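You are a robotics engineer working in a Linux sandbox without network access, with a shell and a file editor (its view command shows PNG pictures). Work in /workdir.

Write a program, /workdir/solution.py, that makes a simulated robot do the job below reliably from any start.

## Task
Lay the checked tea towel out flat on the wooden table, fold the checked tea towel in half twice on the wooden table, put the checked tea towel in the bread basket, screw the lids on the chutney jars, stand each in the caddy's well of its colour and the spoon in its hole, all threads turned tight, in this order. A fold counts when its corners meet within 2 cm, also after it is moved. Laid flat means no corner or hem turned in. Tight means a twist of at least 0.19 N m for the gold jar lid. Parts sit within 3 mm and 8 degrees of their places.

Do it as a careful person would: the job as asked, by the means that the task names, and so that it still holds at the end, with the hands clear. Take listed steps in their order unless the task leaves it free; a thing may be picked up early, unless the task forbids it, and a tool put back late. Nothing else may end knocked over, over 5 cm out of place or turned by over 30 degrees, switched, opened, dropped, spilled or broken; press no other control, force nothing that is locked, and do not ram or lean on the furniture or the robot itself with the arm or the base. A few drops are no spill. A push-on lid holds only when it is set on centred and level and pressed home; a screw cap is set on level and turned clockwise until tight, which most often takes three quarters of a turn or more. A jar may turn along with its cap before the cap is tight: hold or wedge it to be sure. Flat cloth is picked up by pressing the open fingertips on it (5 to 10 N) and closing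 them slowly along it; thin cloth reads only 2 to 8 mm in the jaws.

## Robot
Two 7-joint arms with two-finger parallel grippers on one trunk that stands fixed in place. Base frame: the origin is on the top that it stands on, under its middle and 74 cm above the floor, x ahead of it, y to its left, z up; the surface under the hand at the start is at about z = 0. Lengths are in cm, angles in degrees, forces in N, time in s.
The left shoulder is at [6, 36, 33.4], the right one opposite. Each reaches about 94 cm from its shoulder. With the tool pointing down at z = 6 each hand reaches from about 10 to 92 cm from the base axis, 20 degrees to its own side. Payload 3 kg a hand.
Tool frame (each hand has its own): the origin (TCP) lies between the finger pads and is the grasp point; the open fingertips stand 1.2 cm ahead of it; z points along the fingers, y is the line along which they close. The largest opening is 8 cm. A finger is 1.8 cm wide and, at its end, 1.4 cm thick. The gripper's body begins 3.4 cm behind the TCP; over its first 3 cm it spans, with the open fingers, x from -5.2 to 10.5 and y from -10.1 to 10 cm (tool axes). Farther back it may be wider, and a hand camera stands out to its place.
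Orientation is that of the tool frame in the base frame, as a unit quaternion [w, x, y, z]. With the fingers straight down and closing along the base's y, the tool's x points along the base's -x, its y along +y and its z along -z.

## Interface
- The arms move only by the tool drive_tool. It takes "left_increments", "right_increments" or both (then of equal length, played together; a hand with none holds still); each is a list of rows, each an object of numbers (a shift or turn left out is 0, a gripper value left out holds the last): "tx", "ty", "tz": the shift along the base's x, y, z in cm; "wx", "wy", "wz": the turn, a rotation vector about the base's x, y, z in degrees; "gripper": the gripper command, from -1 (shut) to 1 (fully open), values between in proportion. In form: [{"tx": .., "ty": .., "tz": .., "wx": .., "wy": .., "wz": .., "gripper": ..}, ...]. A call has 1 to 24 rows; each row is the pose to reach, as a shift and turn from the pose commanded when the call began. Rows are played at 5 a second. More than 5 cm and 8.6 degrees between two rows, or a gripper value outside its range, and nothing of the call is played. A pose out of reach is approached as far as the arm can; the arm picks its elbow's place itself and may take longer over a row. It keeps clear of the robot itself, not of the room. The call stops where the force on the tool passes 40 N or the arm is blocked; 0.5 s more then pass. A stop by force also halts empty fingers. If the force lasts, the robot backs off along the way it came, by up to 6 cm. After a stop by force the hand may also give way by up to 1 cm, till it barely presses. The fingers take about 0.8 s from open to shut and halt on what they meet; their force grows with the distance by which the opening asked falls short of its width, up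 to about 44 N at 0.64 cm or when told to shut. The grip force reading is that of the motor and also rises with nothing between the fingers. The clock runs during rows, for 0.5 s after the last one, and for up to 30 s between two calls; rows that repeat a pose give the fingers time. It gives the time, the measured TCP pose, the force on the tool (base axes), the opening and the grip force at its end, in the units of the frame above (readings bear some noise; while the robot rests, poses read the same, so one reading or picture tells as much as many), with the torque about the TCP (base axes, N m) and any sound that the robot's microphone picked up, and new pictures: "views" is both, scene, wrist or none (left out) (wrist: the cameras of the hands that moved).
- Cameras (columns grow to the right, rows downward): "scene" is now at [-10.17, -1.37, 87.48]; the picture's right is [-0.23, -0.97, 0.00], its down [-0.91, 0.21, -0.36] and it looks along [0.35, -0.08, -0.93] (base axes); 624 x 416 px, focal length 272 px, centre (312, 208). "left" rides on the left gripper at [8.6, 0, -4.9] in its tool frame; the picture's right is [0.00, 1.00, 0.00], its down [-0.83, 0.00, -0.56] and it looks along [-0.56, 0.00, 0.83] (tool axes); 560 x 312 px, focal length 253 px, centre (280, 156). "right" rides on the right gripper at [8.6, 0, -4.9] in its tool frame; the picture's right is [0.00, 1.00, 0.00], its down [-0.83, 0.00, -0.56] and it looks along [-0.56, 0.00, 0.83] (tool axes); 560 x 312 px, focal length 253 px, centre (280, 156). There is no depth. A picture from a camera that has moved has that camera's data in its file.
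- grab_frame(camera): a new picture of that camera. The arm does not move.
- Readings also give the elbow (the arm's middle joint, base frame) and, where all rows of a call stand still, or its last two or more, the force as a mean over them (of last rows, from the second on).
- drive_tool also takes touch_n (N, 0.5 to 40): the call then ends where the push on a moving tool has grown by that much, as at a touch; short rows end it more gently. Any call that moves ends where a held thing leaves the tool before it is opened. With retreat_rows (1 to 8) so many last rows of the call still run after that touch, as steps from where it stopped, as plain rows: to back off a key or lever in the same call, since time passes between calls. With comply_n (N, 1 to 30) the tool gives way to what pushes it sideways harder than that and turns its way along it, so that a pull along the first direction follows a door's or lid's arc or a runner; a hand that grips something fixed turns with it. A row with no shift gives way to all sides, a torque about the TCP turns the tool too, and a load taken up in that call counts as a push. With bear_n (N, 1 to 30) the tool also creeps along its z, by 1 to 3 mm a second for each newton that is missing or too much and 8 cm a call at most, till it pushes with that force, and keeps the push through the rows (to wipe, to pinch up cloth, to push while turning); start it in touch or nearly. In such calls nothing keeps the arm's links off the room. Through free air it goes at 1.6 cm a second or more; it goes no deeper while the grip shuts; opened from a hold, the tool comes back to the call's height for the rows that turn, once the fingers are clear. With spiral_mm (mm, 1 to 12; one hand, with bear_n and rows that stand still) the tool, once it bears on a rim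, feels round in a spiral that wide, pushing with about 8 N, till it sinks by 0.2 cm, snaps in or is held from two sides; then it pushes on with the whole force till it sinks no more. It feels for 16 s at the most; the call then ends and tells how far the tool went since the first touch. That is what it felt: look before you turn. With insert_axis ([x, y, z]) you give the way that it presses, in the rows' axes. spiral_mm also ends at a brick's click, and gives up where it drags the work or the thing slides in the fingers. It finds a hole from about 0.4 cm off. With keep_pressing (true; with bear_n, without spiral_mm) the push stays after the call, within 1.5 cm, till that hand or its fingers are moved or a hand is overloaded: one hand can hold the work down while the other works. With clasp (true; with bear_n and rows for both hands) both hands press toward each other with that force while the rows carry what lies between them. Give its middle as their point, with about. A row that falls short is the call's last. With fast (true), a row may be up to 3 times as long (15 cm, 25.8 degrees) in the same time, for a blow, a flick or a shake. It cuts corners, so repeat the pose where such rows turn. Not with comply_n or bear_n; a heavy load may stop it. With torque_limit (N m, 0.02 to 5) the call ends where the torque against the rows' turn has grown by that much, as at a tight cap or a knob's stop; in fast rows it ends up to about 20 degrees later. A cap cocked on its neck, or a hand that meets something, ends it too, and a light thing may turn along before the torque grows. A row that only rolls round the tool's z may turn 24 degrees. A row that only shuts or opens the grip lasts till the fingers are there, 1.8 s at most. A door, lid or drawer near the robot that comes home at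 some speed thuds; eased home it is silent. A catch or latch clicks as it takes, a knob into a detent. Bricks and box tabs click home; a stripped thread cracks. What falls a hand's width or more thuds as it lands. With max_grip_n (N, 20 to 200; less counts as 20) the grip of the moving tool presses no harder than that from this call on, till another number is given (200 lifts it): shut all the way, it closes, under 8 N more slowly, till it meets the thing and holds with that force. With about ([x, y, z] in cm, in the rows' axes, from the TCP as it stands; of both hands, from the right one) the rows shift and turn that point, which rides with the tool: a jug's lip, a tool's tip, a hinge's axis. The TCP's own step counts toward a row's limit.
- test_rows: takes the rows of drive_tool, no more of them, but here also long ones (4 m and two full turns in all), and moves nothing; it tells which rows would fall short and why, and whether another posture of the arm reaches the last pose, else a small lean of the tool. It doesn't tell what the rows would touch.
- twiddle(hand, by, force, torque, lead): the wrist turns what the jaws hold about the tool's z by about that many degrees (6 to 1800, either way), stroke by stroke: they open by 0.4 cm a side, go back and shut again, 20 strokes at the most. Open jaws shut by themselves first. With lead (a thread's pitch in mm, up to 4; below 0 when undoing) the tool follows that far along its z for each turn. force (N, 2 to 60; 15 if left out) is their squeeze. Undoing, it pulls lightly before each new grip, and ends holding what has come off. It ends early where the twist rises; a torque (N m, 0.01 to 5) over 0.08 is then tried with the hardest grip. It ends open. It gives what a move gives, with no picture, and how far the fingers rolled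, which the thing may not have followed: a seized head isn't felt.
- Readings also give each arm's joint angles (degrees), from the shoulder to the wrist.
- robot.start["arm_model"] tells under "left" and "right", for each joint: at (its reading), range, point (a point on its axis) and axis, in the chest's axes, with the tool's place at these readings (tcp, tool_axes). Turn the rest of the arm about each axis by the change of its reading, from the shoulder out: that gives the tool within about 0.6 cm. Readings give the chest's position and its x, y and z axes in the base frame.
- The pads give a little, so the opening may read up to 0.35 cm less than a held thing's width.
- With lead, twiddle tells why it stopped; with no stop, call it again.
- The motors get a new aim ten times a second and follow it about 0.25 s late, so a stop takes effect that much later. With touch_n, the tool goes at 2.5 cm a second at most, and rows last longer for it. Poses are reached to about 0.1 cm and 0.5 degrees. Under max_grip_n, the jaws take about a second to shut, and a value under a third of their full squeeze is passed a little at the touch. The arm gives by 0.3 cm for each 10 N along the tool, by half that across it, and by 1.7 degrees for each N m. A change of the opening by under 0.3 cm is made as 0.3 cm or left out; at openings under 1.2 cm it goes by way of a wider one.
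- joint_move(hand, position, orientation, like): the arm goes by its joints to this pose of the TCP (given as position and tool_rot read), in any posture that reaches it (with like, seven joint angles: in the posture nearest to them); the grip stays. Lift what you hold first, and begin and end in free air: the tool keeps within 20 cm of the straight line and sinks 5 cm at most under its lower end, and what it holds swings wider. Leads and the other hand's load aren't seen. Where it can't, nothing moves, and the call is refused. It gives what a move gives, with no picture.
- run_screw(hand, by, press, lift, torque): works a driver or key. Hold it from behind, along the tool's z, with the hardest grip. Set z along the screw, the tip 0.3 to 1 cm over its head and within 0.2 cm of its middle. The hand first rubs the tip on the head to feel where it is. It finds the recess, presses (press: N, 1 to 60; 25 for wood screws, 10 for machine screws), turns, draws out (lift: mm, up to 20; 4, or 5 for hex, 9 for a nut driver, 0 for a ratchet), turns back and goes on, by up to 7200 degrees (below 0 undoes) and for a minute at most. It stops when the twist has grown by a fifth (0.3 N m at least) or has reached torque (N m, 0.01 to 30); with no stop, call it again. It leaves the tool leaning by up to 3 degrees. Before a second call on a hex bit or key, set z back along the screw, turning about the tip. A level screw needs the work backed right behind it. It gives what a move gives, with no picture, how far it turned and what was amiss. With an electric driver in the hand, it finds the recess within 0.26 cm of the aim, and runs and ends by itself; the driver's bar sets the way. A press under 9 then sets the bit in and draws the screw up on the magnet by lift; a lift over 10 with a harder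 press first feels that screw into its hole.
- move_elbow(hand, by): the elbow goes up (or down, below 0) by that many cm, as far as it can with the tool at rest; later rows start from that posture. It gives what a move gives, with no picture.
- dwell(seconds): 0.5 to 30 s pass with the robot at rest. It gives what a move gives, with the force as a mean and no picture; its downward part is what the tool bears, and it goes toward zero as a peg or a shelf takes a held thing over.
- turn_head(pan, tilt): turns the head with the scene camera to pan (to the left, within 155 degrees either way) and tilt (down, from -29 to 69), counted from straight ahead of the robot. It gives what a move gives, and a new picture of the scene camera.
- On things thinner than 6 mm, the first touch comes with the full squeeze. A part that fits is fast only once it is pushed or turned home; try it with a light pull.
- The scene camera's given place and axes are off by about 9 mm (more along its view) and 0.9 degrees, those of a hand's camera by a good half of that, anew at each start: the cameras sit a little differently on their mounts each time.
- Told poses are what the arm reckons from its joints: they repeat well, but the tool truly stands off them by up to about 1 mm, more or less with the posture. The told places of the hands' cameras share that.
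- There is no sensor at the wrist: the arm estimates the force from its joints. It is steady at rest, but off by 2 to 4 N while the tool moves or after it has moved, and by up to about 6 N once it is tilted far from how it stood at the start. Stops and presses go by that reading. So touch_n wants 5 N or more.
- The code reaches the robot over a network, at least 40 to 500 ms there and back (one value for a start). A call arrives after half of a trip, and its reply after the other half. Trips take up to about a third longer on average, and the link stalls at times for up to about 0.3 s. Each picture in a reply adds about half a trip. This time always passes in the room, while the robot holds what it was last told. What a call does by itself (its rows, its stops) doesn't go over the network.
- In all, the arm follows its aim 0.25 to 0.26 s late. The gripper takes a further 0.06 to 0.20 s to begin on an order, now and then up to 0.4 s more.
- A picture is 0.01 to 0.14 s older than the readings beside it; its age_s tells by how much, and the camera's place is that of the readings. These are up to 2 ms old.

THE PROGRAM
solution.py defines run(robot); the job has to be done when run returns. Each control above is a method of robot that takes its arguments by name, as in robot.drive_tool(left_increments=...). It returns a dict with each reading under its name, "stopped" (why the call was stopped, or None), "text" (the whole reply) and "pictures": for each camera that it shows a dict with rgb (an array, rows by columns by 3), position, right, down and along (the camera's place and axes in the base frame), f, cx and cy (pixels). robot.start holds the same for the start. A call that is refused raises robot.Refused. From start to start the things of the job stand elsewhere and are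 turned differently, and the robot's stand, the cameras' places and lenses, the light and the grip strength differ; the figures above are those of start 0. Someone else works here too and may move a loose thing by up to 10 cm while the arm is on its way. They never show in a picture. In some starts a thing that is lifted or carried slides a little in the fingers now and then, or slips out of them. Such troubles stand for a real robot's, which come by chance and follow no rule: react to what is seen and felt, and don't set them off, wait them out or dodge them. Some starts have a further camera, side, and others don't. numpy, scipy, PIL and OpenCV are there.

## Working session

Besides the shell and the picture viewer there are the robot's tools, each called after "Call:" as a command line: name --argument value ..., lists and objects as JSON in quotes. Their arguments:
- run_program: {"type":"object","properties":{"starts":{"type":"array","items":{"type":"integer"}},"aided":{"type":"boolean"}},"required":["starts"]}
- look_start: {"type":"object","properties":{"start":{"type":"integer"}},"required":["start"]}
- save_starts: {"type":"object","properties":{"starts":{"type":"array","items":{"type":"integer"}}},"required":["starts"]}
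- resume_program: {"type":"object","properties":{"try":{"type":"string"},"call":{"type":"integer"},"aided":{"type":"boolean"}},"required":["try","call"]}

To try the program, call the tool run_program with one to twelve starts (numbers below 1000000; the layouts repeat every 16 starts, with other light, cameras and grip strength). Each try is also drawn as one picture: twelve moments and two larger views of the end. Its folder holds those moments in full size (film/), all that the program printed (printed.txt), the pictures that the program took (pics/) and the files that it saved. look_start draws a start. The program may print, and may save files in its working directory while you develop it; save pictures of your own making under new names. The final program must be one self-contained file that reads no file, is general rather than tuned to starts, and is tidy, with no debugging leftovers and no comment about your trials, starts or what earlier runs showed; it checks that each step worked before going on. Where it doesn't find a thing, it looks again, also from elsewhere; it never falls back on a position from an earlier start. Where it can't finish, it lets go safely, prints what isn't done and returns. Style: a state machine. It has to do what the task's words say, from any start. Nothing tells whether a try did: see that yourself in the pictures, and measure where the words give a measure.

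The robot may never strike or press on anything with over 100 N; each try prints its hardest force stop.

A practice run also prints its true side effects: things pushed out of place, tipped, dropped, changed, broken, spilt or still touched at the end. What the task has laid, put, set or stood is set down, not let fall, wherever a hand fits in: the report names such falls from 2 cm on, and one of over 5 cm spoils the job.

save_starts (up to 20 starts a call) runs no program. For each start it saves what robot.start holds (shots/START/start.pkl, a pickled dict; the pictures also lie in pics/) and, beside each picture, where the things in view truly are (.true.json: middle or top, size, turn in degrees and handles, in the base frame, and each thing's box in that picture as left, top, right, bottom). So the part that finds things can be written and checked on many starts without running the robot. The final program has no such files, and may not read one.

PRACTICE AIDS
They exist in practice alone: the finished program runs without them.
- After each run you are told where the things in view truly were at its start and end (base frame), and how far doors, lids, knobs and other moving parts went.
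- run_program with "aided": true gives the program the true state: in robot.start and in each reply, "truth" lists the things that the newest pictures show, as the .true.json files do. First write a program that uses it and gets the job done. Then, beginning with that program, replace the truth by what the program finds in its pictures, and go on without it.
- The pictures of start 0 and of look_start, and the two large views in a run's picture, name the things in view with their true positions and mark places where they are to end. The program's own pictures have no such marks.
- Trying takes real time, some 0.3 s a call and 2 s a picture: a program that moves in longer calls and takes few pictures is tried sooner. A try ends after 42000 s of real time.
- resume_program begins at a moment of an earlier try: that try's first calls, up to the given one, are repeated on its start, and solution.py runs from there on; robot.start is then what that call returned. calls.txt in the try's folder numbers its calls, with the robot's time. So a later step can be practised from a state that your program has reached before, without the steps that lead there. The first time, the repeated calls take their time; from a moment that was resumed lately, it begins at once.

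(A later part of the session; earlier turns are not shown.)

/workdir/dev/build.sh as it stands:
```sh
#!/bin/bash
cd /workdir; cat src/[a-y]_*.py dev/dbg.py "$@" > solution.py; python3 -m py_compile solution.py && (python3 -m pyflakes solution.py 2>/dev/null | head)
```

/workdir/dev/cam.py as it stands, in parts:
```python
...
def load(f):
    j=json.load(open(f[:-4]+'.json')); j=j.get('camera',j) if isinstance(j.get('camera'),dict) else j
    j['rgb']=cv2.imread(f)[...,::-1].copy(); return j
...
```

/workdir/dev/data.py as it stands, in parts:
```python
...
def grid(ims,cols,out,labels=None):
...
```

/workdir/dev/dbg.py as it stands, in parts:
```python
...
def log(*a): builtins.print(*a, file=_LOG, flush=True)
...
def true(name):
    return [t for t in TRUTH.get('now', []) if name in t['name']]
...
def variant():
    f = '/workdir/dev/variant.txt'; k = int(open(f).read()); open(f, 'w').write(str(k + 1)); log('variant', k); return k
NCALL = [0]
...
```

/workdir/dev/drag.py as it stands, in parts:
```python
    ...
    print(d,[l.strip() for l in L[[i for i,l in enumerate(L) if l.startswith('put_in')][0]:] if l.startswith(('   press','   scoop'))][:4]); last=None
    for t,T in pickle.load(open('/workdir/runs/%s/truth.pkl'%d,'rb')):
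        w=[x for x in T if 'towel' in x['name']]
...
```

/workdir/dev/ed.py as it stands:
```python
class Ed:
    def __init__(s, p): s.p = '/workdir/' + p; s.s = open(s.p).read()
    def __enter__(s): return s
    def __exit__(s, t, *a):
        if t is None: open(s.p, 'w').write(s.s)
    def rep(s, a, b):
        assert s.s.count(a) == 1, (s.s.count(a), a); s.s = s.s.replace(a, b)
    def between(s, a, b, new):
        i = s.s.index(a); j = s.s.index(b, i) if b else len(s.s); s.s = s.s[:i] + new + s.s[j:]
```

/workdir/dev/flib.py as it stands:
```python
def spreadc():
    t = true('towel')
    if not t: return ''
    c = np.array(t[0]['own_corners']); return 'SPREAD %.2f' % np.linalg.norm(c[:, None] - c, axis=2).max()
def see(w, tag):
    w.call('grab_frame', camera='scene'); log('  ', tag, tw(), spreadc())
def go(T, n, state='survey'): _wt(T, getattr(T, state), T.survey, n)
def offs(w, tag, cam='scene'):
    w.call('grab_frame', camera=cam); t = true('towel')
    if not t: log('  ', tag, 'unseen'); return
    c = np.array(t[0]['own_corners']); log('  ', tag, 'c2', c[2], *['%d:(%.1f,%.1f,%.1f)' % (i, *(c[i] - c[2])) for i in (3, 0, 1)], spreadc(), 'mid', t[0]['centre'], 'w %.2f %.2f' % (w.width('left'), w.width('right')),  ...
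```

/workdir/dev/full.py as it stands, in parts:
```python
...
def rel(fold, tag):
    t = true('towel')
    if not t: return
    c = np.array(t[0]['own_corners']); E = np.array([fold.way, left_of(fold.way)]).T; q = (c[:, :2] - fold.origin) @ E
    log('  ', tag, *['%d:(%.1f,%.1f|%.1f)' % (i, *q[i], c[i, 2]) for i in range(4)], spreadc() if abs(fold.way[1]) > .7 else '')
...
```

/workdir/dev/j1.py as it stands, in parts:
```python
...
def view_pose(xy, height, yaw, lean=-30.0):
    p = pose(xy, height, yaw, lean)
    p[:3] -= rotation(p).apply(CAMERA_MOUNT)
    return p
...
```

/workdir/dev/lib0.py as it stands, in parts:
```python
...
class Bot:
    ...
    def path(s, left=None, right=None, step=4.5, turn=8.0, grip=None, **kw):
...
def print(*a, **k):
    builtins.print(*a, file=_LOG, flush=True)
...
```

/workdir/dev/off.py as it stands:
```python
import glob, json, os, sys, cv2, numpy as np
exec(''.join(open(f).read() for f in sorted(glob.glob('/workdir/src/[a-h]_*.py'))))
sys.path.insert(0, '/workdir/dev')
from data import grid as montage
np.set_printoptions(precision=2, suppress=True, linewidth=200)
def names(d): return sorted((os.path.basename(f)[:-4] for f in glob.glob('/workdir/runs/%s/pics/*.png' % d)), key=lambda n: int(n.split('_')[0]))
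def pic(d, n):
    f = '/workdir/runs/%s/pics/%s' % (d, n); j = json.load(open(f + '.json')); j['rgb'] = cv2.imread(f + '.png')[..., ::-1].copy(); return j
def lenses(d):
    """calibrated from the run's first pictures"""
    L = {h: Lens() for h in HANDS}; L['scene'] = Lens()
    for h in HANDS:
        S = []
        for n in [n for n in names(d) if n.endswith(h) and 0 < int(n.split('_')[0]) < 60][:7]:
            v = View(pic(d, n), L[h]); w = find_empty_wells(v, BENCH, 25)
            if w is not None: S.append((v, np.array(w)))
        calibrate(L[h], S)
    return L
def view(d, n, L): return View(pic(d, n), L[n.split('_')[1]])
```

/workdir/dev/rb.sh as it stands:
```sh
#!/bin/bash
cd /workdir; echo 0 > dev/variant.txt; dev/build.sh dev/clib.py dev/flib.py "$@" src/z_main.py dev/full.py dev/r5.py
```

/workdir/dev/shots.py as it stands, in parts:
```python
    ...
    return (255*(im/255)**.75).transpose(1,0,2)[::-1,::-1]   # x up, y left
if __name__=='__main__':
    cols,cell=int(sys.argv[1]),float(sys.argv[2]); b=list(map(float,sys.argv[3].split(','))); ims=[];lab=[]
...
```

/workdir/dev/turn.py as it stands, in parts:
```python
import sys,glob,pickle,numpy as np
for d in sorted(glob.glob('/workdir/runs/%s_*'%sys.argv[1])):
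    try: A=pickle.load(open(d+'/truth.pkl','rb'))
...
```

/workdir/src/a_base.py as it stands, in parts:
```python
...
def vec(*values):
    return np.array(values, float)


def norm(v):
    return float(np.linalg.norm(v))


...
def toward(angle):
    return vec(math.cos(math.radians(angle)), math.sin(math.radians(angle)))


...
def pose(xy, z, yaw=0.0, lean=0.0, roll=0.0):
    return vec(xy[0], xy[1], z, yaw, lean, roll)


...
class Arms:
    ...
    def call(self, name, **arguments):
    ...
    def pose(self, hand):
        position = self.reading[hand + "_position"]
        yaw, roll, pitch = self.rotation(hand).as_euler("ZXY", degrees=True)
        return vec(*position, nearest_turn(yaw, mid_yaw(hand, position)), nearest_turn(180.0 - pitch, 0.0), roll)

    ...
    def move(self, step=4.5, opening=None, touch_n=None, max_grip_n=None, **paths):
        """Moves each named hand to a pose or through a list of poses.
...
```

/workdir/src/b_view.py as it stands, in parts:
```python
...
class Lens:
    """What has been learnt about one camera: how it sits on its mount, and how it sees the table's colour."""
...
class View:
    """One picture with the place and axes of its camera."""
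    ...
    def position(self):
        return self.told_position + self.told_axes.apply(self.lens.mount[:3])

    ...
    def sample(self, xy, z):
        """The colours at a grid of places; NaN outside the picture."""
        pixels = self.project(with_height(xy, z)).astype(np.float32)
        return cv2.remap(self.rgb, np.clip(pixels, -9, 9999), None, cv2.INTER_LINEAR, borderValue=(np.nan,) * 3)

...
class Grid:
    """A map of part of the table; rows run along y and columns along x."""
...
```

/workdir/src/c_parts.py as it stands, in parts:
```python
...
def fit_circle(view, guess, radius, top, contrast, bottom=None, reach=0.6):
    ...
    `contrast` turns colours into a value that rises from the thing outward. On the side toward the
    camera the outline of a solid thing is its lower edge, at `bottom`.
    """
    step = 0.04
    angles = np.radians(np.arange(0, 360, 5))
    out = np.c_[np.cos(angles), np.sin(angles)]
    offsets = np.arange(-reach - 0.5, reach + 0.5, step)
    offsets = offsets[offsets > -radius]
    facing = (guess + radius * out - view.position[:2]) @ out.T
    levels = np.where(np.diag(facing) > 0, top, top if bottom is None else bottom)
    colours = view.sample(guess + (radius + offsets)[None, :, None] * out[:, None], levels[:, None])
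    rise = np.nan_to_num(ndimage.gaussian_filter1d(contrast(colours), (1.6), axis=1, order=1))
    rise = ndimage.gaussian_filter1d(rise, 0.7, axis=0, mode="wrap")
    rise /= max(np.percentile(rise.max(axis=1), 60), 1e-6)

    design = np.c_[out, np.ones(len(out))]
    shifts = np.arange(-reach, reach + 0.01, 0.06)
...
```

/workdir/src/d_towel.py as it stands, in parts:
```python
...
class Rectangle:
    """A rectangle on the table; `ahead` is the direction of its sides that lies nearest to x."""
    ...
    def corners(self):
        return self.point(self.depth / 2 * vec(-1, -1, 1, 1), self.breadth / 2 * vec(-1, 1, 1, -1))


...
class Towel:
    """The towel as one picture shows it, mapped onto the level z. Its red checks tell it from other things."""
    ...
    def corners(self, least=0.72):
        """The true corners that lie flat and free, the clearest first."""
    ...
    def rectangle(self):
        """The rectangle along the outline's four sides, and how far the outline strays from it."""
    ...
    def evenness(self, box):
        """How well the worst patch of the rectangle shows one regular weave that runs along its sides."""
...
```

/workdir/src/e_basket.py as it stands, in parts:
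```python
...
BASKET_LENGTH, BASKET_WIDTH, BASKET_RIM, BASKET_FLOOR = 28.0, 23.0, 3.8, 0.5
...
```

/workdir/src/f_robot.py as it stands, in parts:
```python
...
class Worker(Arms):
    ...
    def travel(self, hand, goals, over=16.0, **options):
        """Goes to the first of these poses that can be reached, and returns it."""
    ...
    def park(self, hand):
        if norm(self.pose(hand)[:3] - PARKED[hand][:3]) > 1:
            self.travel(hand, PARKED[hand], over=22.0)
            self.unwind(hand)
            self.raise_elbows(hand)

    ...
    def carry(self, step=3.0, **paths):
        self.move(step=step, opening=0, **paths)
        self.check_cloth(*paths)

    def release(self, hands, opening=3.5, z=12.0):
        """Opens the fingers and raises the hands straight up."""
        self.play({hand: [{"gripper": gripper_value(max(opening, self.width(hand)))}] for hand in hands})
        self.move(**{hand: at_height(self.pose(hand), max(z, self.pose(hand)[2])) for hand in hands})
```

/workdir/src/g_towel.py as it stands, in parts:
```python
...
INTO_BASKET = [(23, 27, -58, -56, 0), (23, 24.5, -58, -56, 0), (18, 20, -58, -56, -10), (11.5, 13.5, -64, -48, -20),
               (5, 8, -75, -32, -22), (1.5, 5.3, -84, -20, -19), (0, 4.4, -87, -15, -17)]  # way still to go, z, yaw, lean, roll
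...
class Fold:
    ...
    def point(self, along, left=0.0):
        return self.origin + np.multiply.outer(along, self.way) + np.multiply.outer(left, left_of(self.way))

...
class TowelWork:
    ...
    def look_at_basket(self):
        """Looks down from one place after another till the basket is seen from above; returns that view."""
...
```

```bash
cd /workdir && cat dev/r5.py; ls runs/189_start*/ | head -12; cat > /tmp/s3.py <<'EOF'
exec(open('/workdir/dev/off.py').read())
import pickle, multiprocessing as mp
def meas(t,box):
    loc=(t.outline-box.centre)@np.array([box.ahead,box.left]).T
    a,b=(loc[(loc@toward(k)).argmax()] for k in (20,70))
    top=loc[loc[:,1]>box.breadth/2-4]; far=loc[loc[:,0]>box.depth/2-4]
    return norm(a-b), np.ptp(top[:,0]), np.ptp(far[:,1])
def job(d):
    try:
        L=lenses(d); out=[]
        A=pickle.load(open('/workdir/runs/%s/truth.pkl'%d,'rb')) if os.path.exists('/workdir/runs/%s/truth.pkl'%d) else None
        N=names(d); P={n:json.load(open('/workdir/runs/%s/pics/%s.json'%(d,n)))['position'] for n in N}
        b=[i for i,n in enumerate(N) if n.endswith('right') and P[n][1]<-50 and P[n][2]>40 and i>5]
        if not b: return d+' none'
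        n=N[b[0]-2]; v=view(d,n,L); t=Towel(v,v.position[:2]); box,stray=t.rectangle()
        s='%s %s stray %.1f d %.1f b %.1f notch %.1f len %.1f wid %.1f'%(d,n,stray,box.depth,box.breadth,*meas(t,box))
        if A:
            C=[np.array(x['own_corners']) for _,T in A for x in T if 'towel' in x['name']]
            sp=lambda c:max(norm(p-q) for p in c for q in c)
            c=min(C,key=lambda c:np.linalg.norm(c[:,:2]-box.corners()[2],axis=1).sum())
            s+='  TRUE %.1f (x %.1f y %.1f) end %.1f'%(sp(c),*np.ptp(c,axis=0)[:2],sp(C[-1]))
        return s
    except Exception as e: return d+' '+repr(e)
if __name__=='__main__':
    D=sorted(os.path.basename(x) for r in sys.argv[1:] for x in glob.glob('/workdir/runs/%s_*'%r))
    print('\n'.join(mp.Pool(6).map(job,D)))
EOF
OMP_NUM_THREADS=1 python3 /tmp/s3.py 176 181 189 191
```

```text
def run(robot):
    hooks(); globals()['instrument'] = lambda *a: None
    w, J, T, spec = restore(robot)
    try: exec(' '.join(spec) or '_wt(T, T.survey, T.survey, 8)')
    except Setback as e: log("SETBACK", e)
    log('end call', NCALL[0])
runs/189_start53/:
calls.txt
film
film.png
log.txt
pics
printed.txt
solution.py
truth.pkl

runs/189_start54/:
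calls.txt
176_start43 280_left stray 0.4 d 20.5 b 16.4 notch 0.2 len 20.6 wid 16.7  TRUE 1.2 (x 1.0 y 0.8) end 1.3
176_start44 296_left stray 0.6 d 20.8 b 16.3 notch 0.2 len 20.6 wid 16.8  TRUE 1.8 (x 1.7 y 0.5) end 1.0
176_start45 none
176_start46 271_left stray 0.5 d 20.7 b 16.4 notch 0.4 len 20.6 wid 16.2  TRUE 1.7 (x 1.6 y 0.5) end 1.4
176_start47 272_left stray 0.4 d 20.4 b 16.3 notch 0.2 len 20.3 wid 16.6  TRUE 0.8 (x 0.6 y 0.8) end 1.4
176_start48 none
176_start49 296_left stray 1.9 d 20.9 b 16.6 notch 4.3 len 21.4 wid 17.1  TRUE 3.4 (x 0.7 y 0.6) end 3.2
176_start50 none
176_start51 300_left stray 0.7 d 20.5 b 16.3 notch 0.2 len 20.5 wid 16.8  TRUE 1.0 (x 1.0 y 0.5) end 1.2
176_start52 274_left stray 0.5 d 20.3 b 16.4 notch 0.2 len 20.3 wid 16.8  TRUE 0.7 (x 0.5 y 0.6) end 1.5
181_start22 none
181_start32 none
181_start39 none
181_start43 none
181_start44 none
181_start46 none
189_start53 293_left stray 0.6 d 20.5 b 16.2 notch 0.2 len 20.7 wid 16.7  TRUE 4.2 (x 0.6 y 0.8) end 1.5
189_start54 312_left stray 0.5 d 20.7 b 16.2 notch 0.2 len 20.7 wid 16.3  TRUE 3.4 (x 0.7 y 0.3) end 1.1
189_start55 292_left stray 0.7 d 20.6 b 16.7 notch 0.2 len 20.7 wid 17.1  TRUE 3.9 (x 0.4 y 0.6) end 1.0
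189_start56 301_left stray 0.4 d 20.5 b 16.5 notch 0.2 len 20.4 wid 16.9  TRUE 3.6 (x 0.7 y 0.8) end 1.3
189_start57 285_left stray 0.5 d 20.5 b 16.3 notch 0.2 len 20.5 wid 16.7  TRUE 0.9 (x 0.8 y 0.5) end 1.6
189_start58 340_left stray 0.6 d 20.1 b 16.8 notch 3.2 len 20.3 wid 17.2  TRUE 1.5 (x 1.2 y 0.8) end 2.5
189_start59 302_left stray 0.6 d 20.7 b 16.4 notch 0.2 len 20.6 wid 16.2  TRUE 1.7 (x 0.6 y 1.3) end 2.0
189_start60 297_left stray 0.6 d 20.4 b 16.4 notch 0.2 len 20.4 wid 16.9  TRUE 3.4 (x 0.2 y 0.3) end 1.3
189_start61 295_left stray 0.5 d 20.8 b 16.4 notch 0.2 len 20.8 wid 16.8  TRUE 3.7 (x 0.5 y 0.6) end 1.2
189_start62 298_left stray 0.4 d 20.6 b 16.5 notch 0.4 len 20.6 wid 16.9  TRUE 1.3 (x 0.6 y 0.5) end 1.3
189_start63 293_left stray 0.4 d 20.6 b 16.2 notch 0.2 len 20.7 wid 16.1  TRUE 4.1 (x 0.7 y 0.4) end 1.2
189_start64 328_left stray 0.6 d 20.4 b 16.4 notch 0.2 len 20.3 wid 16.8  TRUE 3.2 (x 0.5 y 0.8) end 1.6
191_start65 272_left stray 0.2 d 20.7 b 16.4 notch 0.2 len 20.7 wid 16.2
191_start66 282_left stray 1.9 d 20.7 b 17.0 notch 4.5 len 21.4 wid 17.5
191_start67 280_left stray 0.2 d 20.5 b 16.2 notch 0.2 len 20.4 wid 16.1
191_start68 274_left stray 0.4 d 20.6 b 16.3 notch 0.5 len 20.6 wid 16.1
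191_start69 333_left stray 0.4 d 20.8 b 16.7 notch 0.4 len 20.7 wid 16.7
191_start70 279_left stray 0.3 d 20.7 b 16.4 notch 0.2 len 20.9 wid 16.4
191_start71 271_left stray 0.3 d 20.4 b 16.4 notch 0.4 len 20.5 wid 16.4
191_start72 282_left stray 0.3 d 20.8 b 16.5 notch 0.4 len 20.8 wid 16.3
191_start73 445_left stray 0.3 d 20.5 b 16.4 notch 0.2 len 20.6 wid 16.3
191_start74 283_left stray 0.3 d 20.4 b 16.6 notch 0.2 len 20.3 wid 16.6
191_start75 274_left stray 0.4 d 20.6 b 16.3 notch 0.2 len 20.7 wid 16.2
191_start76 311_left stray 0.6 d 20.5 b 16.5 notch 0.2 len 20.3 wid 16.5
```

```bash
cd /workdir && cat > /tmp/s4.py <<'EOF'
exec(open('/workdir/dev/off.py').read())
rows=[]
for d in sys.argv[1:]:
    N=names(d); P={n:json.load(open('/workdir/runs/%s/pics/%s.json'%(d,n)))['position'] for n in N}
    b=[i for i,n in enumerate(N) if n.endswith('right') and P[n][1]<-50 and P[n][2]>40 and i>5]
    ims=[]
    for n in N[b[0]-6:b[0]]+[N[b[1]]]:
        v=View(pic(d,n),Lens()); g=Grid((38,27),(78,57),.18) if n.endswith('left') else Grid(v.position[:2]-(20,15),v.position[:2]+(20,15),.18)
        im=np.nan_to_num(v.sample(g.xy,.2)).astype(np.uint8)[::-1][:166,:222].copy(); cv2.putText(im,d[:3]+d[-3:]+' '+n[:3],(2,12),0,.4,(0,255,255)); ims.append(im)
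    rows.append(np.concatenate(ims,1))
cv2.imwrite('/tmp/a.png',np.concatenate(rows,0)[...,::-1])
EOF
python3 /tmp/s4.py 176_start49 189_start58 191_start66 189_start59 189_start64 191_start69 191_start76
```

```text
(no output)
```

View /tmp/a.png

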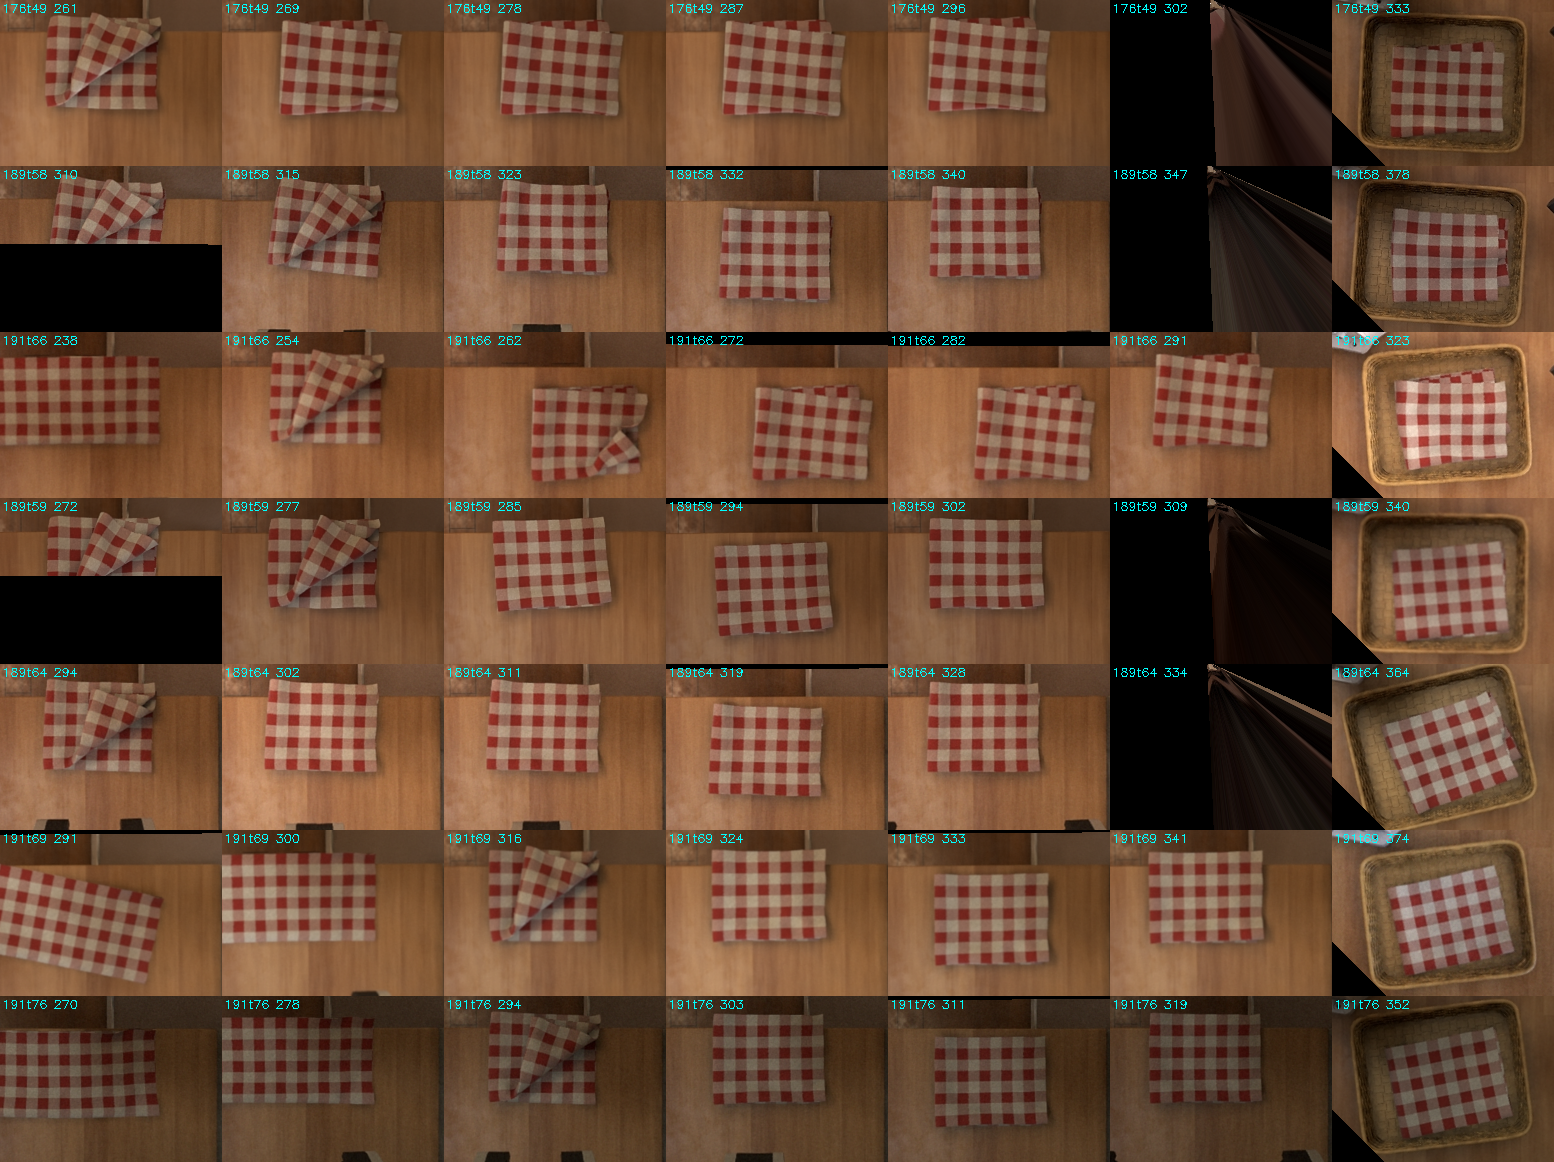

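```bash
cd /workdir && cat > /tmp/s5.py <<'EOF'
exec(open('/tmp/s3.py').read().split('def job')[0])
def job(d):
    try:
        L=lenses(d)
        A=pickle.load(open('/workdir/runs/%s/truth.pkl'%d,'rb')) if os.path.exists('/workdir/runs/%s/truth.pkl'%d) else None
        N=names(d); P={n:json.load(open('/workdir/runs/%s/pics/%s.json'%(d,n)))['position'] for n in N}
        b=[i for i,n in enumerate(N) if n.endswith('right') and P[n][1]<-50 and P[n][2]>40 and i>5]
        n=N[b[1]]; v=view(d,n,L); t=Towel(v,v.position[:2],z=BASKET_FLOOR+1); box,stray=t.rectangle()
        s='%s %s stray %.1f d %.1f b %.1f notch %.1f len %.1f wid %.1f even %.2f'%(d,n,stray,box.depth,box.breadth,*meas(t,box),t.evenness(box))
        if A:
            C=[np.array(x['own_corners']) for _,T in A for x in T if 'towel' in x['name']]
            s+='  end %.1f'%max(norm(p-q) for p in C[-1] for q in C[-1])
        return s
    except Exception as e: return ''
if __name__=='__main__':
    D=sorted(os.path.basename(x) for r in sys.argv[1:] for x in glob.glob('/workdir/runs/%s_*'%r))
    print('\n'.join(filter(None,mp.Pool(6).map(job,D))))
EOF
OMP_NUM_THREADS=1 python3 /tmp/s5.py 176 189 191; cat dev/seq.py
```

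```text
176_start43 318_right stray 0.4 d 19.8 b 16.1 notch 0.9 len 19.8 wid 16.1 even 0.89  end 1.3
176_start44 333_right stray 0.3 d 20.1 b 15.8 notch 0.2 len 20.1 wid 15.8 even 0.94  end 1.0
176_start46 308_right stray 0.2 d 20.2 b 16.1 notch 0.4 len 20.1 wid 16.1 even 0.93  end 1.4
176_start47 309_right stray 0.4 d 19.7 b 16.0 notch 0.4 len 19.6 wid 16.1 even 0.89  end 1.4
176_start49 333_right stray 1.3 d 19.9 b 15.8 notch 3.4 len 20.1 wid 16.2 even 0.75  end 3.2
176_start51 338_right stray 2.8 d 19.6 b 15.6 notch 0.2 len 19.7 wid 15.5 even 0.15  end 1.2
176_start52 311_right stray 0.4 d 19.7 b 16.1 notch 0.6 len 19.7 wid 16.3 even 0.90  end 1.5
189_start53 330_right stray 0.5 d 19.6 b 15.9 notch 0.2 len 19.6 wid 16.1 even 0.93  end 1.5
189_start54 348_right stray 0.2 d 19.9 b 15.9 notch 0.4 len 20.1 wid 16.0 even 0.92  end 1.1
189_start55 329_right stray 0.3 d 19.7 b 15.6 notch 0.6 len 19.7 wid 15.6 even 0.35  end 1.0
189_start56 339_right stray 0.3 d 19.7 b 16.0 notch 0.9 len 19.7 wid 15.9 even 0.94  end 1.3
189_start57 322_right stray 1.9 d 19.6 b 15.4 notch 0.2 len 19.7 wid 13.6 even 0.33  end 1.6
189_start58 378_right stray 1.8 d 20.1 b 15.4 notch 2.3 len 20.2 wid 14.9 even 0.67  end 2.5
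189_start59 340_right stray 0.3 d 19.9 b 16.3 notch 0.6 len 20.0 wid 16.4 even 0.92  end 2.0
189_start60 334_right stray 0.2 d 19.7 b 15.9 notch 0.5 len 19.7 wid 16.0 even 0.94  end 1.3
189_start61 333_right stray 0.3 d 19.5 b 15.5 notch 1.3 len 19.8 wid 15.5 even 0.38  end 1.2
189_start62 335_right stray 0.3 d 19.6 b 15.7 notch 0.4 len 19.5 wid 15.9 even 0.93  end 1.3
189_start63 330_right stray 0.3 d 20.0 b 15.8 notch 0.9 len 20.1 wid 16.0 even 0.91  end 1.2
189_start64 364_right stray 1.4 d 19.8 b 15.7 notch 1.1 len 20.0 wid 15.6 even 0.79  end 1.6
191_start65 314_right stray 0.3 d 19.8 b 16.0 notch 0.2 len 19.9 wid 16.2 even 0.95
191_start66 323_right stray 1.6 d 19.7 b 16.2 notch 3.2 len 20.0 wid 16.4 even 0.52
191_start67 322_right stray 0.3 d 19.6 b 15.9 notch 0.4 len 19.6 wid 15.8 even 0.93
191_start68 315_right stray 0.3 d 19.7 b 15.9 notch 0.4 len 19.8 wid 15.8 even 0.93
191_start69 374_right stray 0.3 d 19.8 b 16.0 notch 0.2 len 19.8 wid 16.1 even 0.93
191_start70 320_right stray 0.2 d 19.9 b 15.9 notch 0.2 len 19.9 wid 16.0 even 0.93
191_start71 312_right stray 1.1 d 19.6 b 15.6 notch 0.2 len 19.6 wid 15.4 even 0.92
191_start72 325_right stray 0.3 d 19.8 b 15.9 notch 0.4 len 19.8 wid 15.9 even 0.92
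191_start73 485_right stray 0.5 d 19.6 b 15.9 notch 0.2 len 19.5 wid 15.5 even 0.36
191_start74 325_right stray 0.2 d 19.6 b 16.1 notch 0.8 len 19.6 wid 16.1 even 0.95
191_start75 316_right stray 0.3 d 19.6 b 15.8 notch 0.6 len 19.6 wid 15.8 even 0.91
191_start76 352_right stray 0.3 d 19.7 b 15.9 notch 0.6 len 19.6 wid 15.9 even 0.94
import sys,re,glob
ab=dict(survey='',hang_from_corner='H',stretch_diagonal='D',spread_from_edge='E',lay_flat='L',smooth='S',bring_back='B',fold_once='F1',fold_again='F2',turn_strip='TS',stretch_strip='SS',open_flap='O',take_corners='K',put_in_basket='P',recover='r',fetch='T',check_basket='C')
for d in sorted(glob.glob('/workdir/runs/%s_start*'%sys.argv[1])):
    out=[];last=None
    for l in open(d+'/log.txt'):
        w=l.split()
        if not w: continue
        if w[0] in ab and 'call' in l:
            if ab[w[0]]: out.append('%s%s%s'%('' if last is None else '(%s) '%last, ab[w[0]], '@'+w[-1] if ab[w[0]] in('L','F1','F2','P','E') else ''));last=None
        elif w[0]=='open': last=w[1][1:] if w[1][0]=='0' else w[1]
        elif w[0]=='SETBACK': out.append('!'+' '.join(w[1:])[-22:].replace(' ','_')+' ')
        elif w[0]=='STOP': out.append('!STOP ')
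    print(d.split('_')[-1], ''.join(out), last)
```

```bash
cd /workdir && cat > /tmp/s4.py <<'EOF'
exec(open('/workdir/dev/off.py').read())
ims=[]
for d,n in [('176_start51','338'),('189_start57','322'),('189_start55','329'),('189_start61','333'),('191_start73','485'),('189_start64','364')]:
    L=lenses(d); v=view(d,n+'_right',L); t=Towel(v,v.position[:2],19,z=BASKET_FLOOR+1)
    im=np.nan_to_num(v.sample(t.grid.xy,1.5)).astype(np.uint8).copy(); c=np.rint((t.outline-t.grid.low)/t.grid.cell).astype(int); im[c[::3,1],c[::3,0]]=(0,255,255); ims.append(im[::-1][:270,:270])
cv2.imwrite('/tmp/a.png',np.concatenate(ims,1)[...,::-1])
EOF
python3 /tmp/s4.py
```

```text
(no output)
```

View /tmp/a.png

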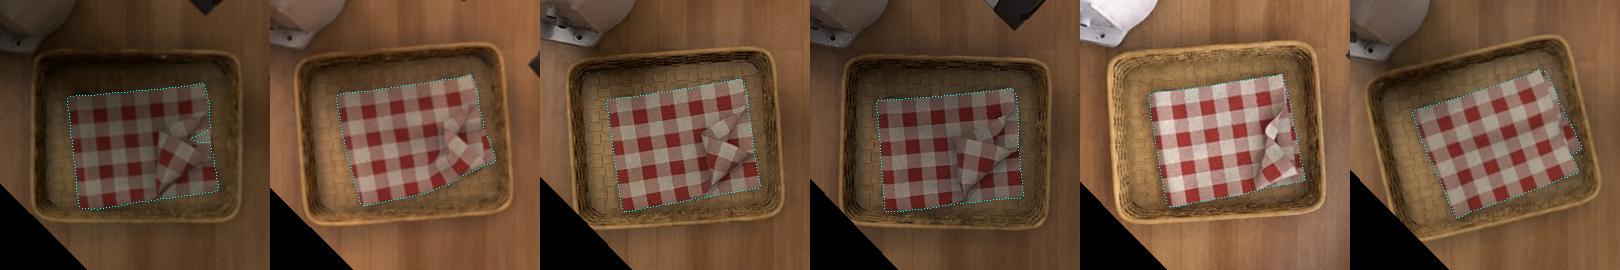

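```bash
cd /workdir && grep -n -A22 'def restore' dev/*.py | cut -d- -f3- | cut -c1-200; grep -n -A6 'def tw\|def spreadc' dev/clib.py dev/flib.py | cut -c1-200; for s in 176_start51 189_start55 189_start57 189_start61; do grep -h '^take_corners\|^hand_over\|^put_in\|^check_b' runs/$s/log.txt | tr '\n' '|'; echo; done; cat src/e_basket.py | head -8; diff <(grep -A12 'def put_in_basket' runs/189_start55/solution.py) <(grep -A12 'def put_in_basket' src/g_towel.py)
```

```text
dev/clib.py:38:def restore(robot):
    """dev/resume.txt: one line per resume, 'rundir stage laid state stop1,stop2'"""
    spec = open('/workdir/dev/resume.txt').read().split('\n')[variant()].split(); log(spec)
    w = Worker(robot); w.reading = dict(w.reading); w.reading['pictures'] = pickle.load(open('/workdir/shots/0/start.pkl', 'rb'))['pictures']
    J = JarWork(w); T = TowelWork(w); instrument(w, T)
    for line in open('/workdir/runs/%s/log.txt' % spec[0]):
        k, _, v = line.partition(' ')
        if k in ('MOUNTS', 'WOOD', 'POSTS'): log(line.strip()); v = eval(v)
        if k == 'MOUNTS':
            for l, m in zip(w.lenses.values(), v): l.mount = np.array(m)
        if k == 'WOOD':
            for l, m in zip(w.lenses.values(), v): l.wood = np.array(m)
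        if k == 'POSTS': w.posts = [tuple(p) for p in v]
    T.place = CLEAR_AREA if len(spec) < 5 or "EDGE" not in spec[-1] else vec(50, 45); T.stage = int(spec[1]); T.laid = bool(int(spec[2])); NCALL[0] = int(spec[3])
    if 'left_position' not in w.reading: w.call('dwell', seconds=0.5)
    return w, J, T, spec[4:]
def see(w, tag):
    w.call('grab_frame', camera='scene'); log('  ', tag, tw())
def watch(w):
    _c, _g = Worker.carry, Worker.grip
    def carry(self, *a, **k):
        _c(self, *a, **k); see(self, 'carried')
    def grip(self, h, o, **k):
dev/clib.py:2:def tw():
dev/clib.py-3-    t = true('towel'); return '' if not t else 'open %.2f top %.1f ' % (t[0]['lies_open'], t[0]['top_z']) + str(t[0]['own_corners']).replace(' ', '')
dev/clib.py-4-def instrument(w, T):
dev/clib.py-5-    _look = TowelWork.look; _over = TowelWork.look_over
dev/clib.py-6-    def look(self, hand, xy, *a, **k):
dev/clib.py-7-        return report(self, hand, _look(self, hand, xy, *a, **k))
dev/clib.py-8-    def over(self, xy):
--
dev/flib.py:1:def spreadc():
dev/flib.py-2-    t = true('towel')
dev/flib.py-3-    if not t: return ''
dev/flib.py-4-    c = np.array(t[0]['own_corners']); return 'SPREAD %.2f' % np.linalg.norm(c[:, None] - c, axis=2).max()
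dev/flib.py-5-def see(w, tag):
dev/flib.py-6-    w.call('grab_frame', camera='scene'); log('  ', tag, tw(), spreadc())
dev/flib.py-7-def go(T, n, state='survey'): _wt(T, getattr(T, state), T.survey, n)
take_corners  450.8 call 260|hand_over  469.6 call 267|put_in_basket  499.3 call 283|check_basket  515.3 call 291|
take_corners  441.3 call 255|hand_over  459.8 call 262|put_in_basket  493.6 call 278|check_basket  508.9 call 286|
take_corners  439.1 call 248|hand_over  461.9 call 255|put_in_basket  491.5 call 271|check_basket  506.9 call 279|
take_corners  416.5 call 259|hand_over  438.0 call 266|put_in_basket  471.4 call 282|check_basket  485.9 call 290|


# ---------------------------------------------------------------- finding the basket

BASKET_LENGTH, BASKET_WIDTH, BASKET_RIM, BASKET_FLOOR = 28.0, 23.0, 3.8, 0.5


def find_basket(view, near, reach):
```

```bash
cd /workdir && cat > /tmp/s4.py <<'EOF'
exec(open('/workdir/dev/off.py').read())
ims=[]
for d in ['176_start51','189_start57','189_start55','189_start61','191_start73','189_start64','189_start58','191_start71','189_start53','189_start54','189_start56','189_start60','189_start62','191_start65','191_start67','191_start68']:
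    N=names(d); P={n:json.load(open('/workdir/runs/%s/pics/%s.json'%(d,n)))['position'] for n in N}
    b=[i for i,n in enumerate(N) if n.endswith('right') and P[n][1]<-50 and P[n][2]>40 and i>5]
    im=cv2.resize(pic(d,N[b[1]-1])['rgb'][110:270,220:340],None,fx=1.6,fy=1.6,interpolation=cv2.INTER_CUBIC); im=np.clip(im*(110/im.mean()),0,255).astype(np.uint8); cv2.putText(im,d[:3]+d[-3:],(2,12),0,.45,(0,255,255)); ims.append(im)
cv2.imwrite('/tmp/a.png',np.concatenate([np.concatenate(ims[:8],1),np.concatenate(ims[8:],1)])[...,::-1])
EOF
python3 /tmp/s4.py
cat > dev/k7.py <<'EOF'
def inb(T, tag):
    t = Towel(T.look_at_basket(), T.basket.centre, z=BASKET_FLOOR + 1.0); box, stray = t.rectangle()
    log('  ', tag, 'stray %.1f even %.2f' % (stray, t.evenness(box)), spreadc(), 'call', NCALL[0]); return box
def truebasket(T):
    T.worker.call('grab_frame', camera='scene'); b = [x for x in true('basket') if 'centre' in x][0]
    T.basket = Rectangle(np.array(b['centre'][:2]), b['yaw'] + 90, BASKET_LENGTH, BASKET_WIDTH)
def watchin(T, P=None):
    w = T.worker; truebasket(T); basket = T.basket
    w.travel('left', [view_pose(vec(40, -32), 24, 45, -85), view_pose(vec(42, -30), 24, -130, 35)], over=30)
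    end, back = basket.point(7.0, 3.7), toward(basket.yaw - 147)
    path = [pose(end + distance * back, z, basket.yaw + yaw, lean, roll) for distance, z, yaw, lean, roll in P or INTO_BASKET]
    w.view('left')
    w.carry(right=path[0]); w.call('dwell', seconds=1.5); w.view('left')
    for p in path[1:-1]: w.carry(right=p, step=2.0); w.view('left'); w.view('right')
    w.move(right=path[-1], step=0.5, opening=0, touch_n=10); w.view('left'); w.view('right')
    w.release(['right'], 3.0, 8.0); w.view('left'); w.park('left'); inb(T, 'end')
EOF
cat > dev/resume.txt <<'EOF'
189_start61 0 0 282 watchin(T)
EOF
dev/rb.sh dev/k7.py
```

```text
(no output)
```

View /tmp/a.png

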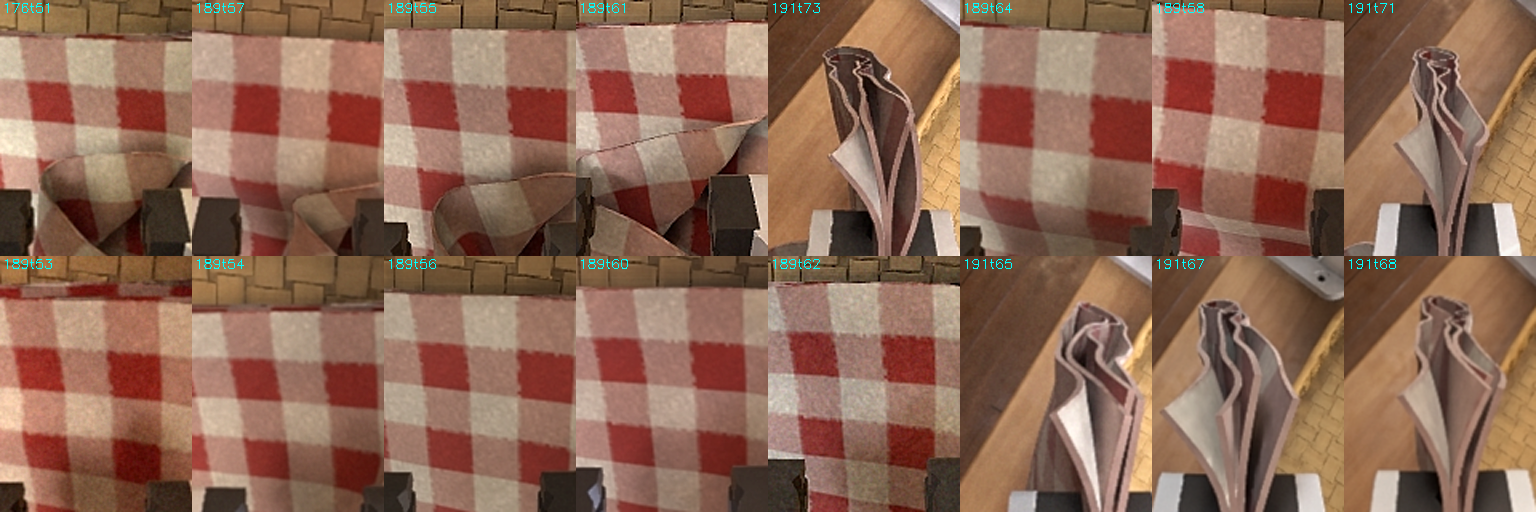

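Call:
resume_program --try "189_start61" --call 282 --aided true

```text
start 61: the program crashed; ended at 472 s after 1 calls; force stops 0; side effects: naan towel is still touched; picture: runs/196_start61/film.png
truly, at the start (base frame, cm): checked tea towel middle [22.6, -24.2, 1.8], its own corners [[19.6, -16.6, 0.1], [14.1, -22.2, 2.0], [29.0, -35.4, 0.3], [36.9, -20.6, 0.1]], 31% lying open; wooden table top [36.9, -26.2, 0.0], turned -90.0 degrees; bread basket top [20.9, -58.8, 0.5], turned -92.0 degrees; wooden caddy middle [21.2, 2.3, 1.2], turned -99.0 degrees; cilantro chutney jar middle [30.9, 23.8, 3.0], turned -78.0 degrees; tomato chutney jar middle [23.3, 22.2, 3.0], turned -78.0 degrees; chutney spoon middle [20.2, 18.2, 6.3], turned -78.0 degrees; gold jar lid middle [15.7, 20.6, 1.1], turned -78.0 degrees; gold jar lid middle [8.0, 18.9, 1.1], turned -78.0 degrees; leaflet middle [62.4, -24.8, 13.3], turned -96.0 degrees; bread basket middle [20.9, -58.8, 2.0], turned -92.0 degrees
truly, at the end (base frame, cm): checked tea towel middle [37.1, -14.5, 17.8], its own corners [[37.1, -13.3, 29.5], [37.4, -13.6, 29.6], [36.4, -14.8, 30.6], [37.3, -13.7, 29.9]], 8% lying open; wooden table top [36.9, -26.2, 0.0], turned -90.0 degrees; bread basket top [20.9, -58.8, 0.5], turned -92.0 degrees; wooden caddy middle [21.2, 2.3, 1.2], turned -99.0 degrees; cilantro chutney jar middle [30.9, 23.8, 3.0], turned -78.0 degrees; tomato chutney jar middle [23.3, 22.2, 3.0], turned -78.0 degrees; chutney spoon middle [20.2, 18.2, 6.3], turned -78.0 degrees; gold jar lid middle [15.7, 20.6, 1.1], turned -78.0 degrees; gold jar lid middle [8.0, 18.9, 1.1], turned -78.0 degrees; leaflet middle [62.4, -24.8, 13.3], turned -96.0 degrees
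Traceback (most recent call last):
  File "solution.py", line 2479, in run
    try: exec(' '.join(spec) or '_wt(T, T.survey, T.survey, 8)')
         ~~~~^^^^^^^^^^^^^^^^^^^^^^^^^^^^^^^^^^^^^^^^^^^^^^^^^^^
  File "<string>", line 1, in <module>
  File "solution.py", line 2358, in watchin
    w = T.worker; truebasket(T); basket = T.basket
                  ~~~~~~~~~~^^^
  File "solution.py", line 2355, in truebasket
    T.worker.call('grab_frame', camera='scene'); b = [x for x in true('basket') if 'centre' in x][0]
                                                     ~~~~~~~~~~~~~~~~~~~~~~~~~~~~~~~~~~~~~~~~~~~~^^^
IndexError: list index out of range
```

```bash
cd /workdir && python3 - <<'EOF'
exec(open('/workdir/dev/ed.py').read())
with Ed('dev/k7.py') as e:
    e.between('def truebasket','def watchin','''def truebasket(T):
    d = open('/workdir/dev/resume.txt').read().split('\\n')[int(open('/workdir/dev/variant.txt').read()) - 1].split()[0]
    l = next(l for l in open('/workdir/runs/%s/log.txt' % d) if 'BASKET' in l).replace('[', ' ').replace(']', ' ').split(); log('   BASKET', *l[1:4])
    T.basket = Rectangle(vec(float(l[1]), float(l[2])), float(l[3]), BASKET_LENGTH, BASKET_WIDTH)
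''')
EOF
dev/rb.sh dev/k7.py
```

```text
(no output)
```

Call:
resume_program --try "189_start61" --call 282 --aided true

```text
start 61: the program ran to its end; ended at 476 s after 12 calls; force stops 0; side effects: naan towel is still touched; picture: runs/197_start61/film.png
truly, at the start (base frame, cm): checked tea towel middle [22.6, -24.2, 1.8], its own corners [[19.6, -16.6, 0.1], [14.1, -22.2, 2.0], [29.0, -35.4, 0.3], [36.9, -20.6, 0.1]], 31% lying open; wooden table top [36.9, -26.2, 0.0], turned -90.0 degrees; bread basket top [20.9, -58.8, 0.5], turned -92.0 degrees; wooden caddy middle [21.2, 2.3, 1.2], turned -99.0 degrees; cilantro chutney jar middle [30.9, 23.8, 3.0], turned -78.0 degrees; tomato chutney jar middle [23.3, 22.2, 3.0], turned -78.0 degrees; chutney spoon middle [20.2, 18.2, 6.3], turned -78.0 degrees; gold jar lid middle [15.7, 20.6, 1.1], turned -78.0 degrees; gold jar lid middle [8.0, 18.9, 1.1], turned -78.0 degrees; leaflet middle [62.4, -24.8, 13.3], turned -96.0 degrees; bread basket middle [20.9, -58.8, 2.0], turned -92.0 degrees
truly, at the end (base frame, cm): checked tea towel middle [37.1, -14.5, 17.8], its own corners [[37.1, -13.3, 29.5], [37.4, -13.6, 29.6], [36.4, -14.8, 30.6], [37.3, -13.7, 29.9]], 8% lying open; wooden table top [36.9, -26.2, 0.0], turned -90.0 degrees; wooden caddy middle [21.2, 2.3, 1.2], turned -99.0 degrees; cilantro chutney jar middle [30.9, 23.8, 3.0], turned -78.0 degrees; tomato chutney jar middle [23.3, 22.2, 3.0], turned -78.0 degrees; chutney spoon middle [20.2, 18.2, 6.3], turned -78.0 degrees; gold jar lid middle [15.7, 20.6, 1.1], turned -78.0 degrees; gold jar lid middle [8.0, 18.9, 1.1], turned -78.0 degrees; leaflet middle [62.4, -24.8, 13.3], turned -96.0 degrees
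```

```bash
cd /workdir && python3 - <<'EOF'
exec(open('/workdir/dev/ed.py').read())
with Ed('dev/k7.py') as e:
    e.rep("    w.travel('left', [view_pose(vec(40, -32), 24, 45, -85), view_pose(vec(42, -30), 24, -130, 35)], over=30)\n", "")
    e.rep("""    w.view('left')
    w.carry(right=path[0]); w.call""", """    w.carry(right=path[0])
    w.travel('left', [view_pose(vec(x, y), 20, -125, 45) for x, y in ((44, -30), (44, -24), (46, -16))], over=30)
    w.call""")
EOF
dev/rb.sh dev/k7.py
```

```text
(no output)
```

Call:
resume_program --try "189_start61" --call 282 --aided true

```text
start 61: the program ran to its end; ended at 506 s after 34 calls; force stops 0; side effects: none; picture: runs/198_start61/film.png
truly, at the start (base frame, cm): checked tea towel middle [22.6, -24.2, 1.8], its own corners [[19.6, -16.6, 0.1], [14.1, -22.2, 2.0], [29.0, -35.4, 0.3], [36.9, -20.6, 0.1]], 31% lying open; wooden table top [36.9, -26.2, 0.0], turned -90.0 degrees; bread basket top [20.9, -58.8, 0.5], turned -92.0 degrees; wooden caddy middle [21.2, 2.3, 1.2], turned -99.0 degrees; cilantro chutney jar middle [30.9, 23.8, 3.0], turned -78.0 degrees; tomato chutney jar middle [23.3, 22.2, 3.0], turned -78.0 degrees; chutney spoon middle [20.2, 18.2, 6.3], turned -78.0 degrees; gold jar lid middle [15.7, 20.6, 1.1], turned -78.0 degrees; gold jar lid middle [8.0, 18.9, 1.1], turned -78.0 degrees; leaflet middle [62.4, -24.8, 13.3], turned -96.0 degrees; bread basket middle [20.9, -58.8, 2.0], turned -92.0 degrees
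truly, at the end (base frame, cm): checked tea towel middle [21.6, -59.7, 1.0], its own corners [[30.4, -51.6, 0.8], [30.8, -51.8, 0.7], [30.4, -51.4, 1.9], [30.9, -52.0, 0.8]], 26% lying open; wooden table top [36.9, -26.2, 0.0], turned -90.0 degrees; bread basket top [20.9, -58.8, 0.5], turned -92.0 degrees; wooden caddy middle [21.2, 2.3, 1.2], turned -99.0 degrees; cilantro chutney jar middle [30.9, 23.8, 3.0], turned -78.0 degrees; tomato chutney jar middle [23.3, 22.2, 3.0], turned -78.0 degrees; chutney spoon middle [20.2, 18.2, 6.3], turned -78.0 degrees; gold jar lid middle [15.7, 20.6, 1.1], turned -78.0 degrees; gold jar lid middle [8.0, 18.9, 1.1], turned -78.0 degrees; bread basket middle [20.9, -58.8, 2.0], turned -92.0 degrees
```

```bash
cd /workdir && tail -4 runs/198_start61/log.txt | cut -c1-200; cd runs/198_start61/pics; python3 - <<'EOF'
import glob,cv2,numpy as np
F=sorted(glob.glob('*_left.png'))[-8:]; print(F)
ims=[cv2.resize(cv2.imread(f)[0:260,170:400],None,fx=1.6,fy=1.6,interpolation=cv2.INTER_CUBIC) for f in F]
cv2.imwrite('/tmp/a.png',np.concatenate([np.concatenate(ims[:4],1),np.concatenate(ims[4:],1)]))
EOF
```

```text
   free c2 [ 30.4 -51.4   1.9] 3:(0.5,-0.6,-1.1) 0:(0.0,-0.2,-1.1) 1:(0.4,-0.4,-1.2) SPREAD 1.35 mid [21.6, -59.7, 1.0] w 2.97 3.00 call 308
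   basket (array([ 20.75, -58.75]), -1) ([20.9, -58.8], -2.0)
   end stray 0.4 even 0.29 SPREAD 1.35 call 316
end call 316
['329_left.png', '331_left.png', '334_left.png', '337_left.png', '340_left.png', '343_left.png', '346_left.png', '351_left.png']
```

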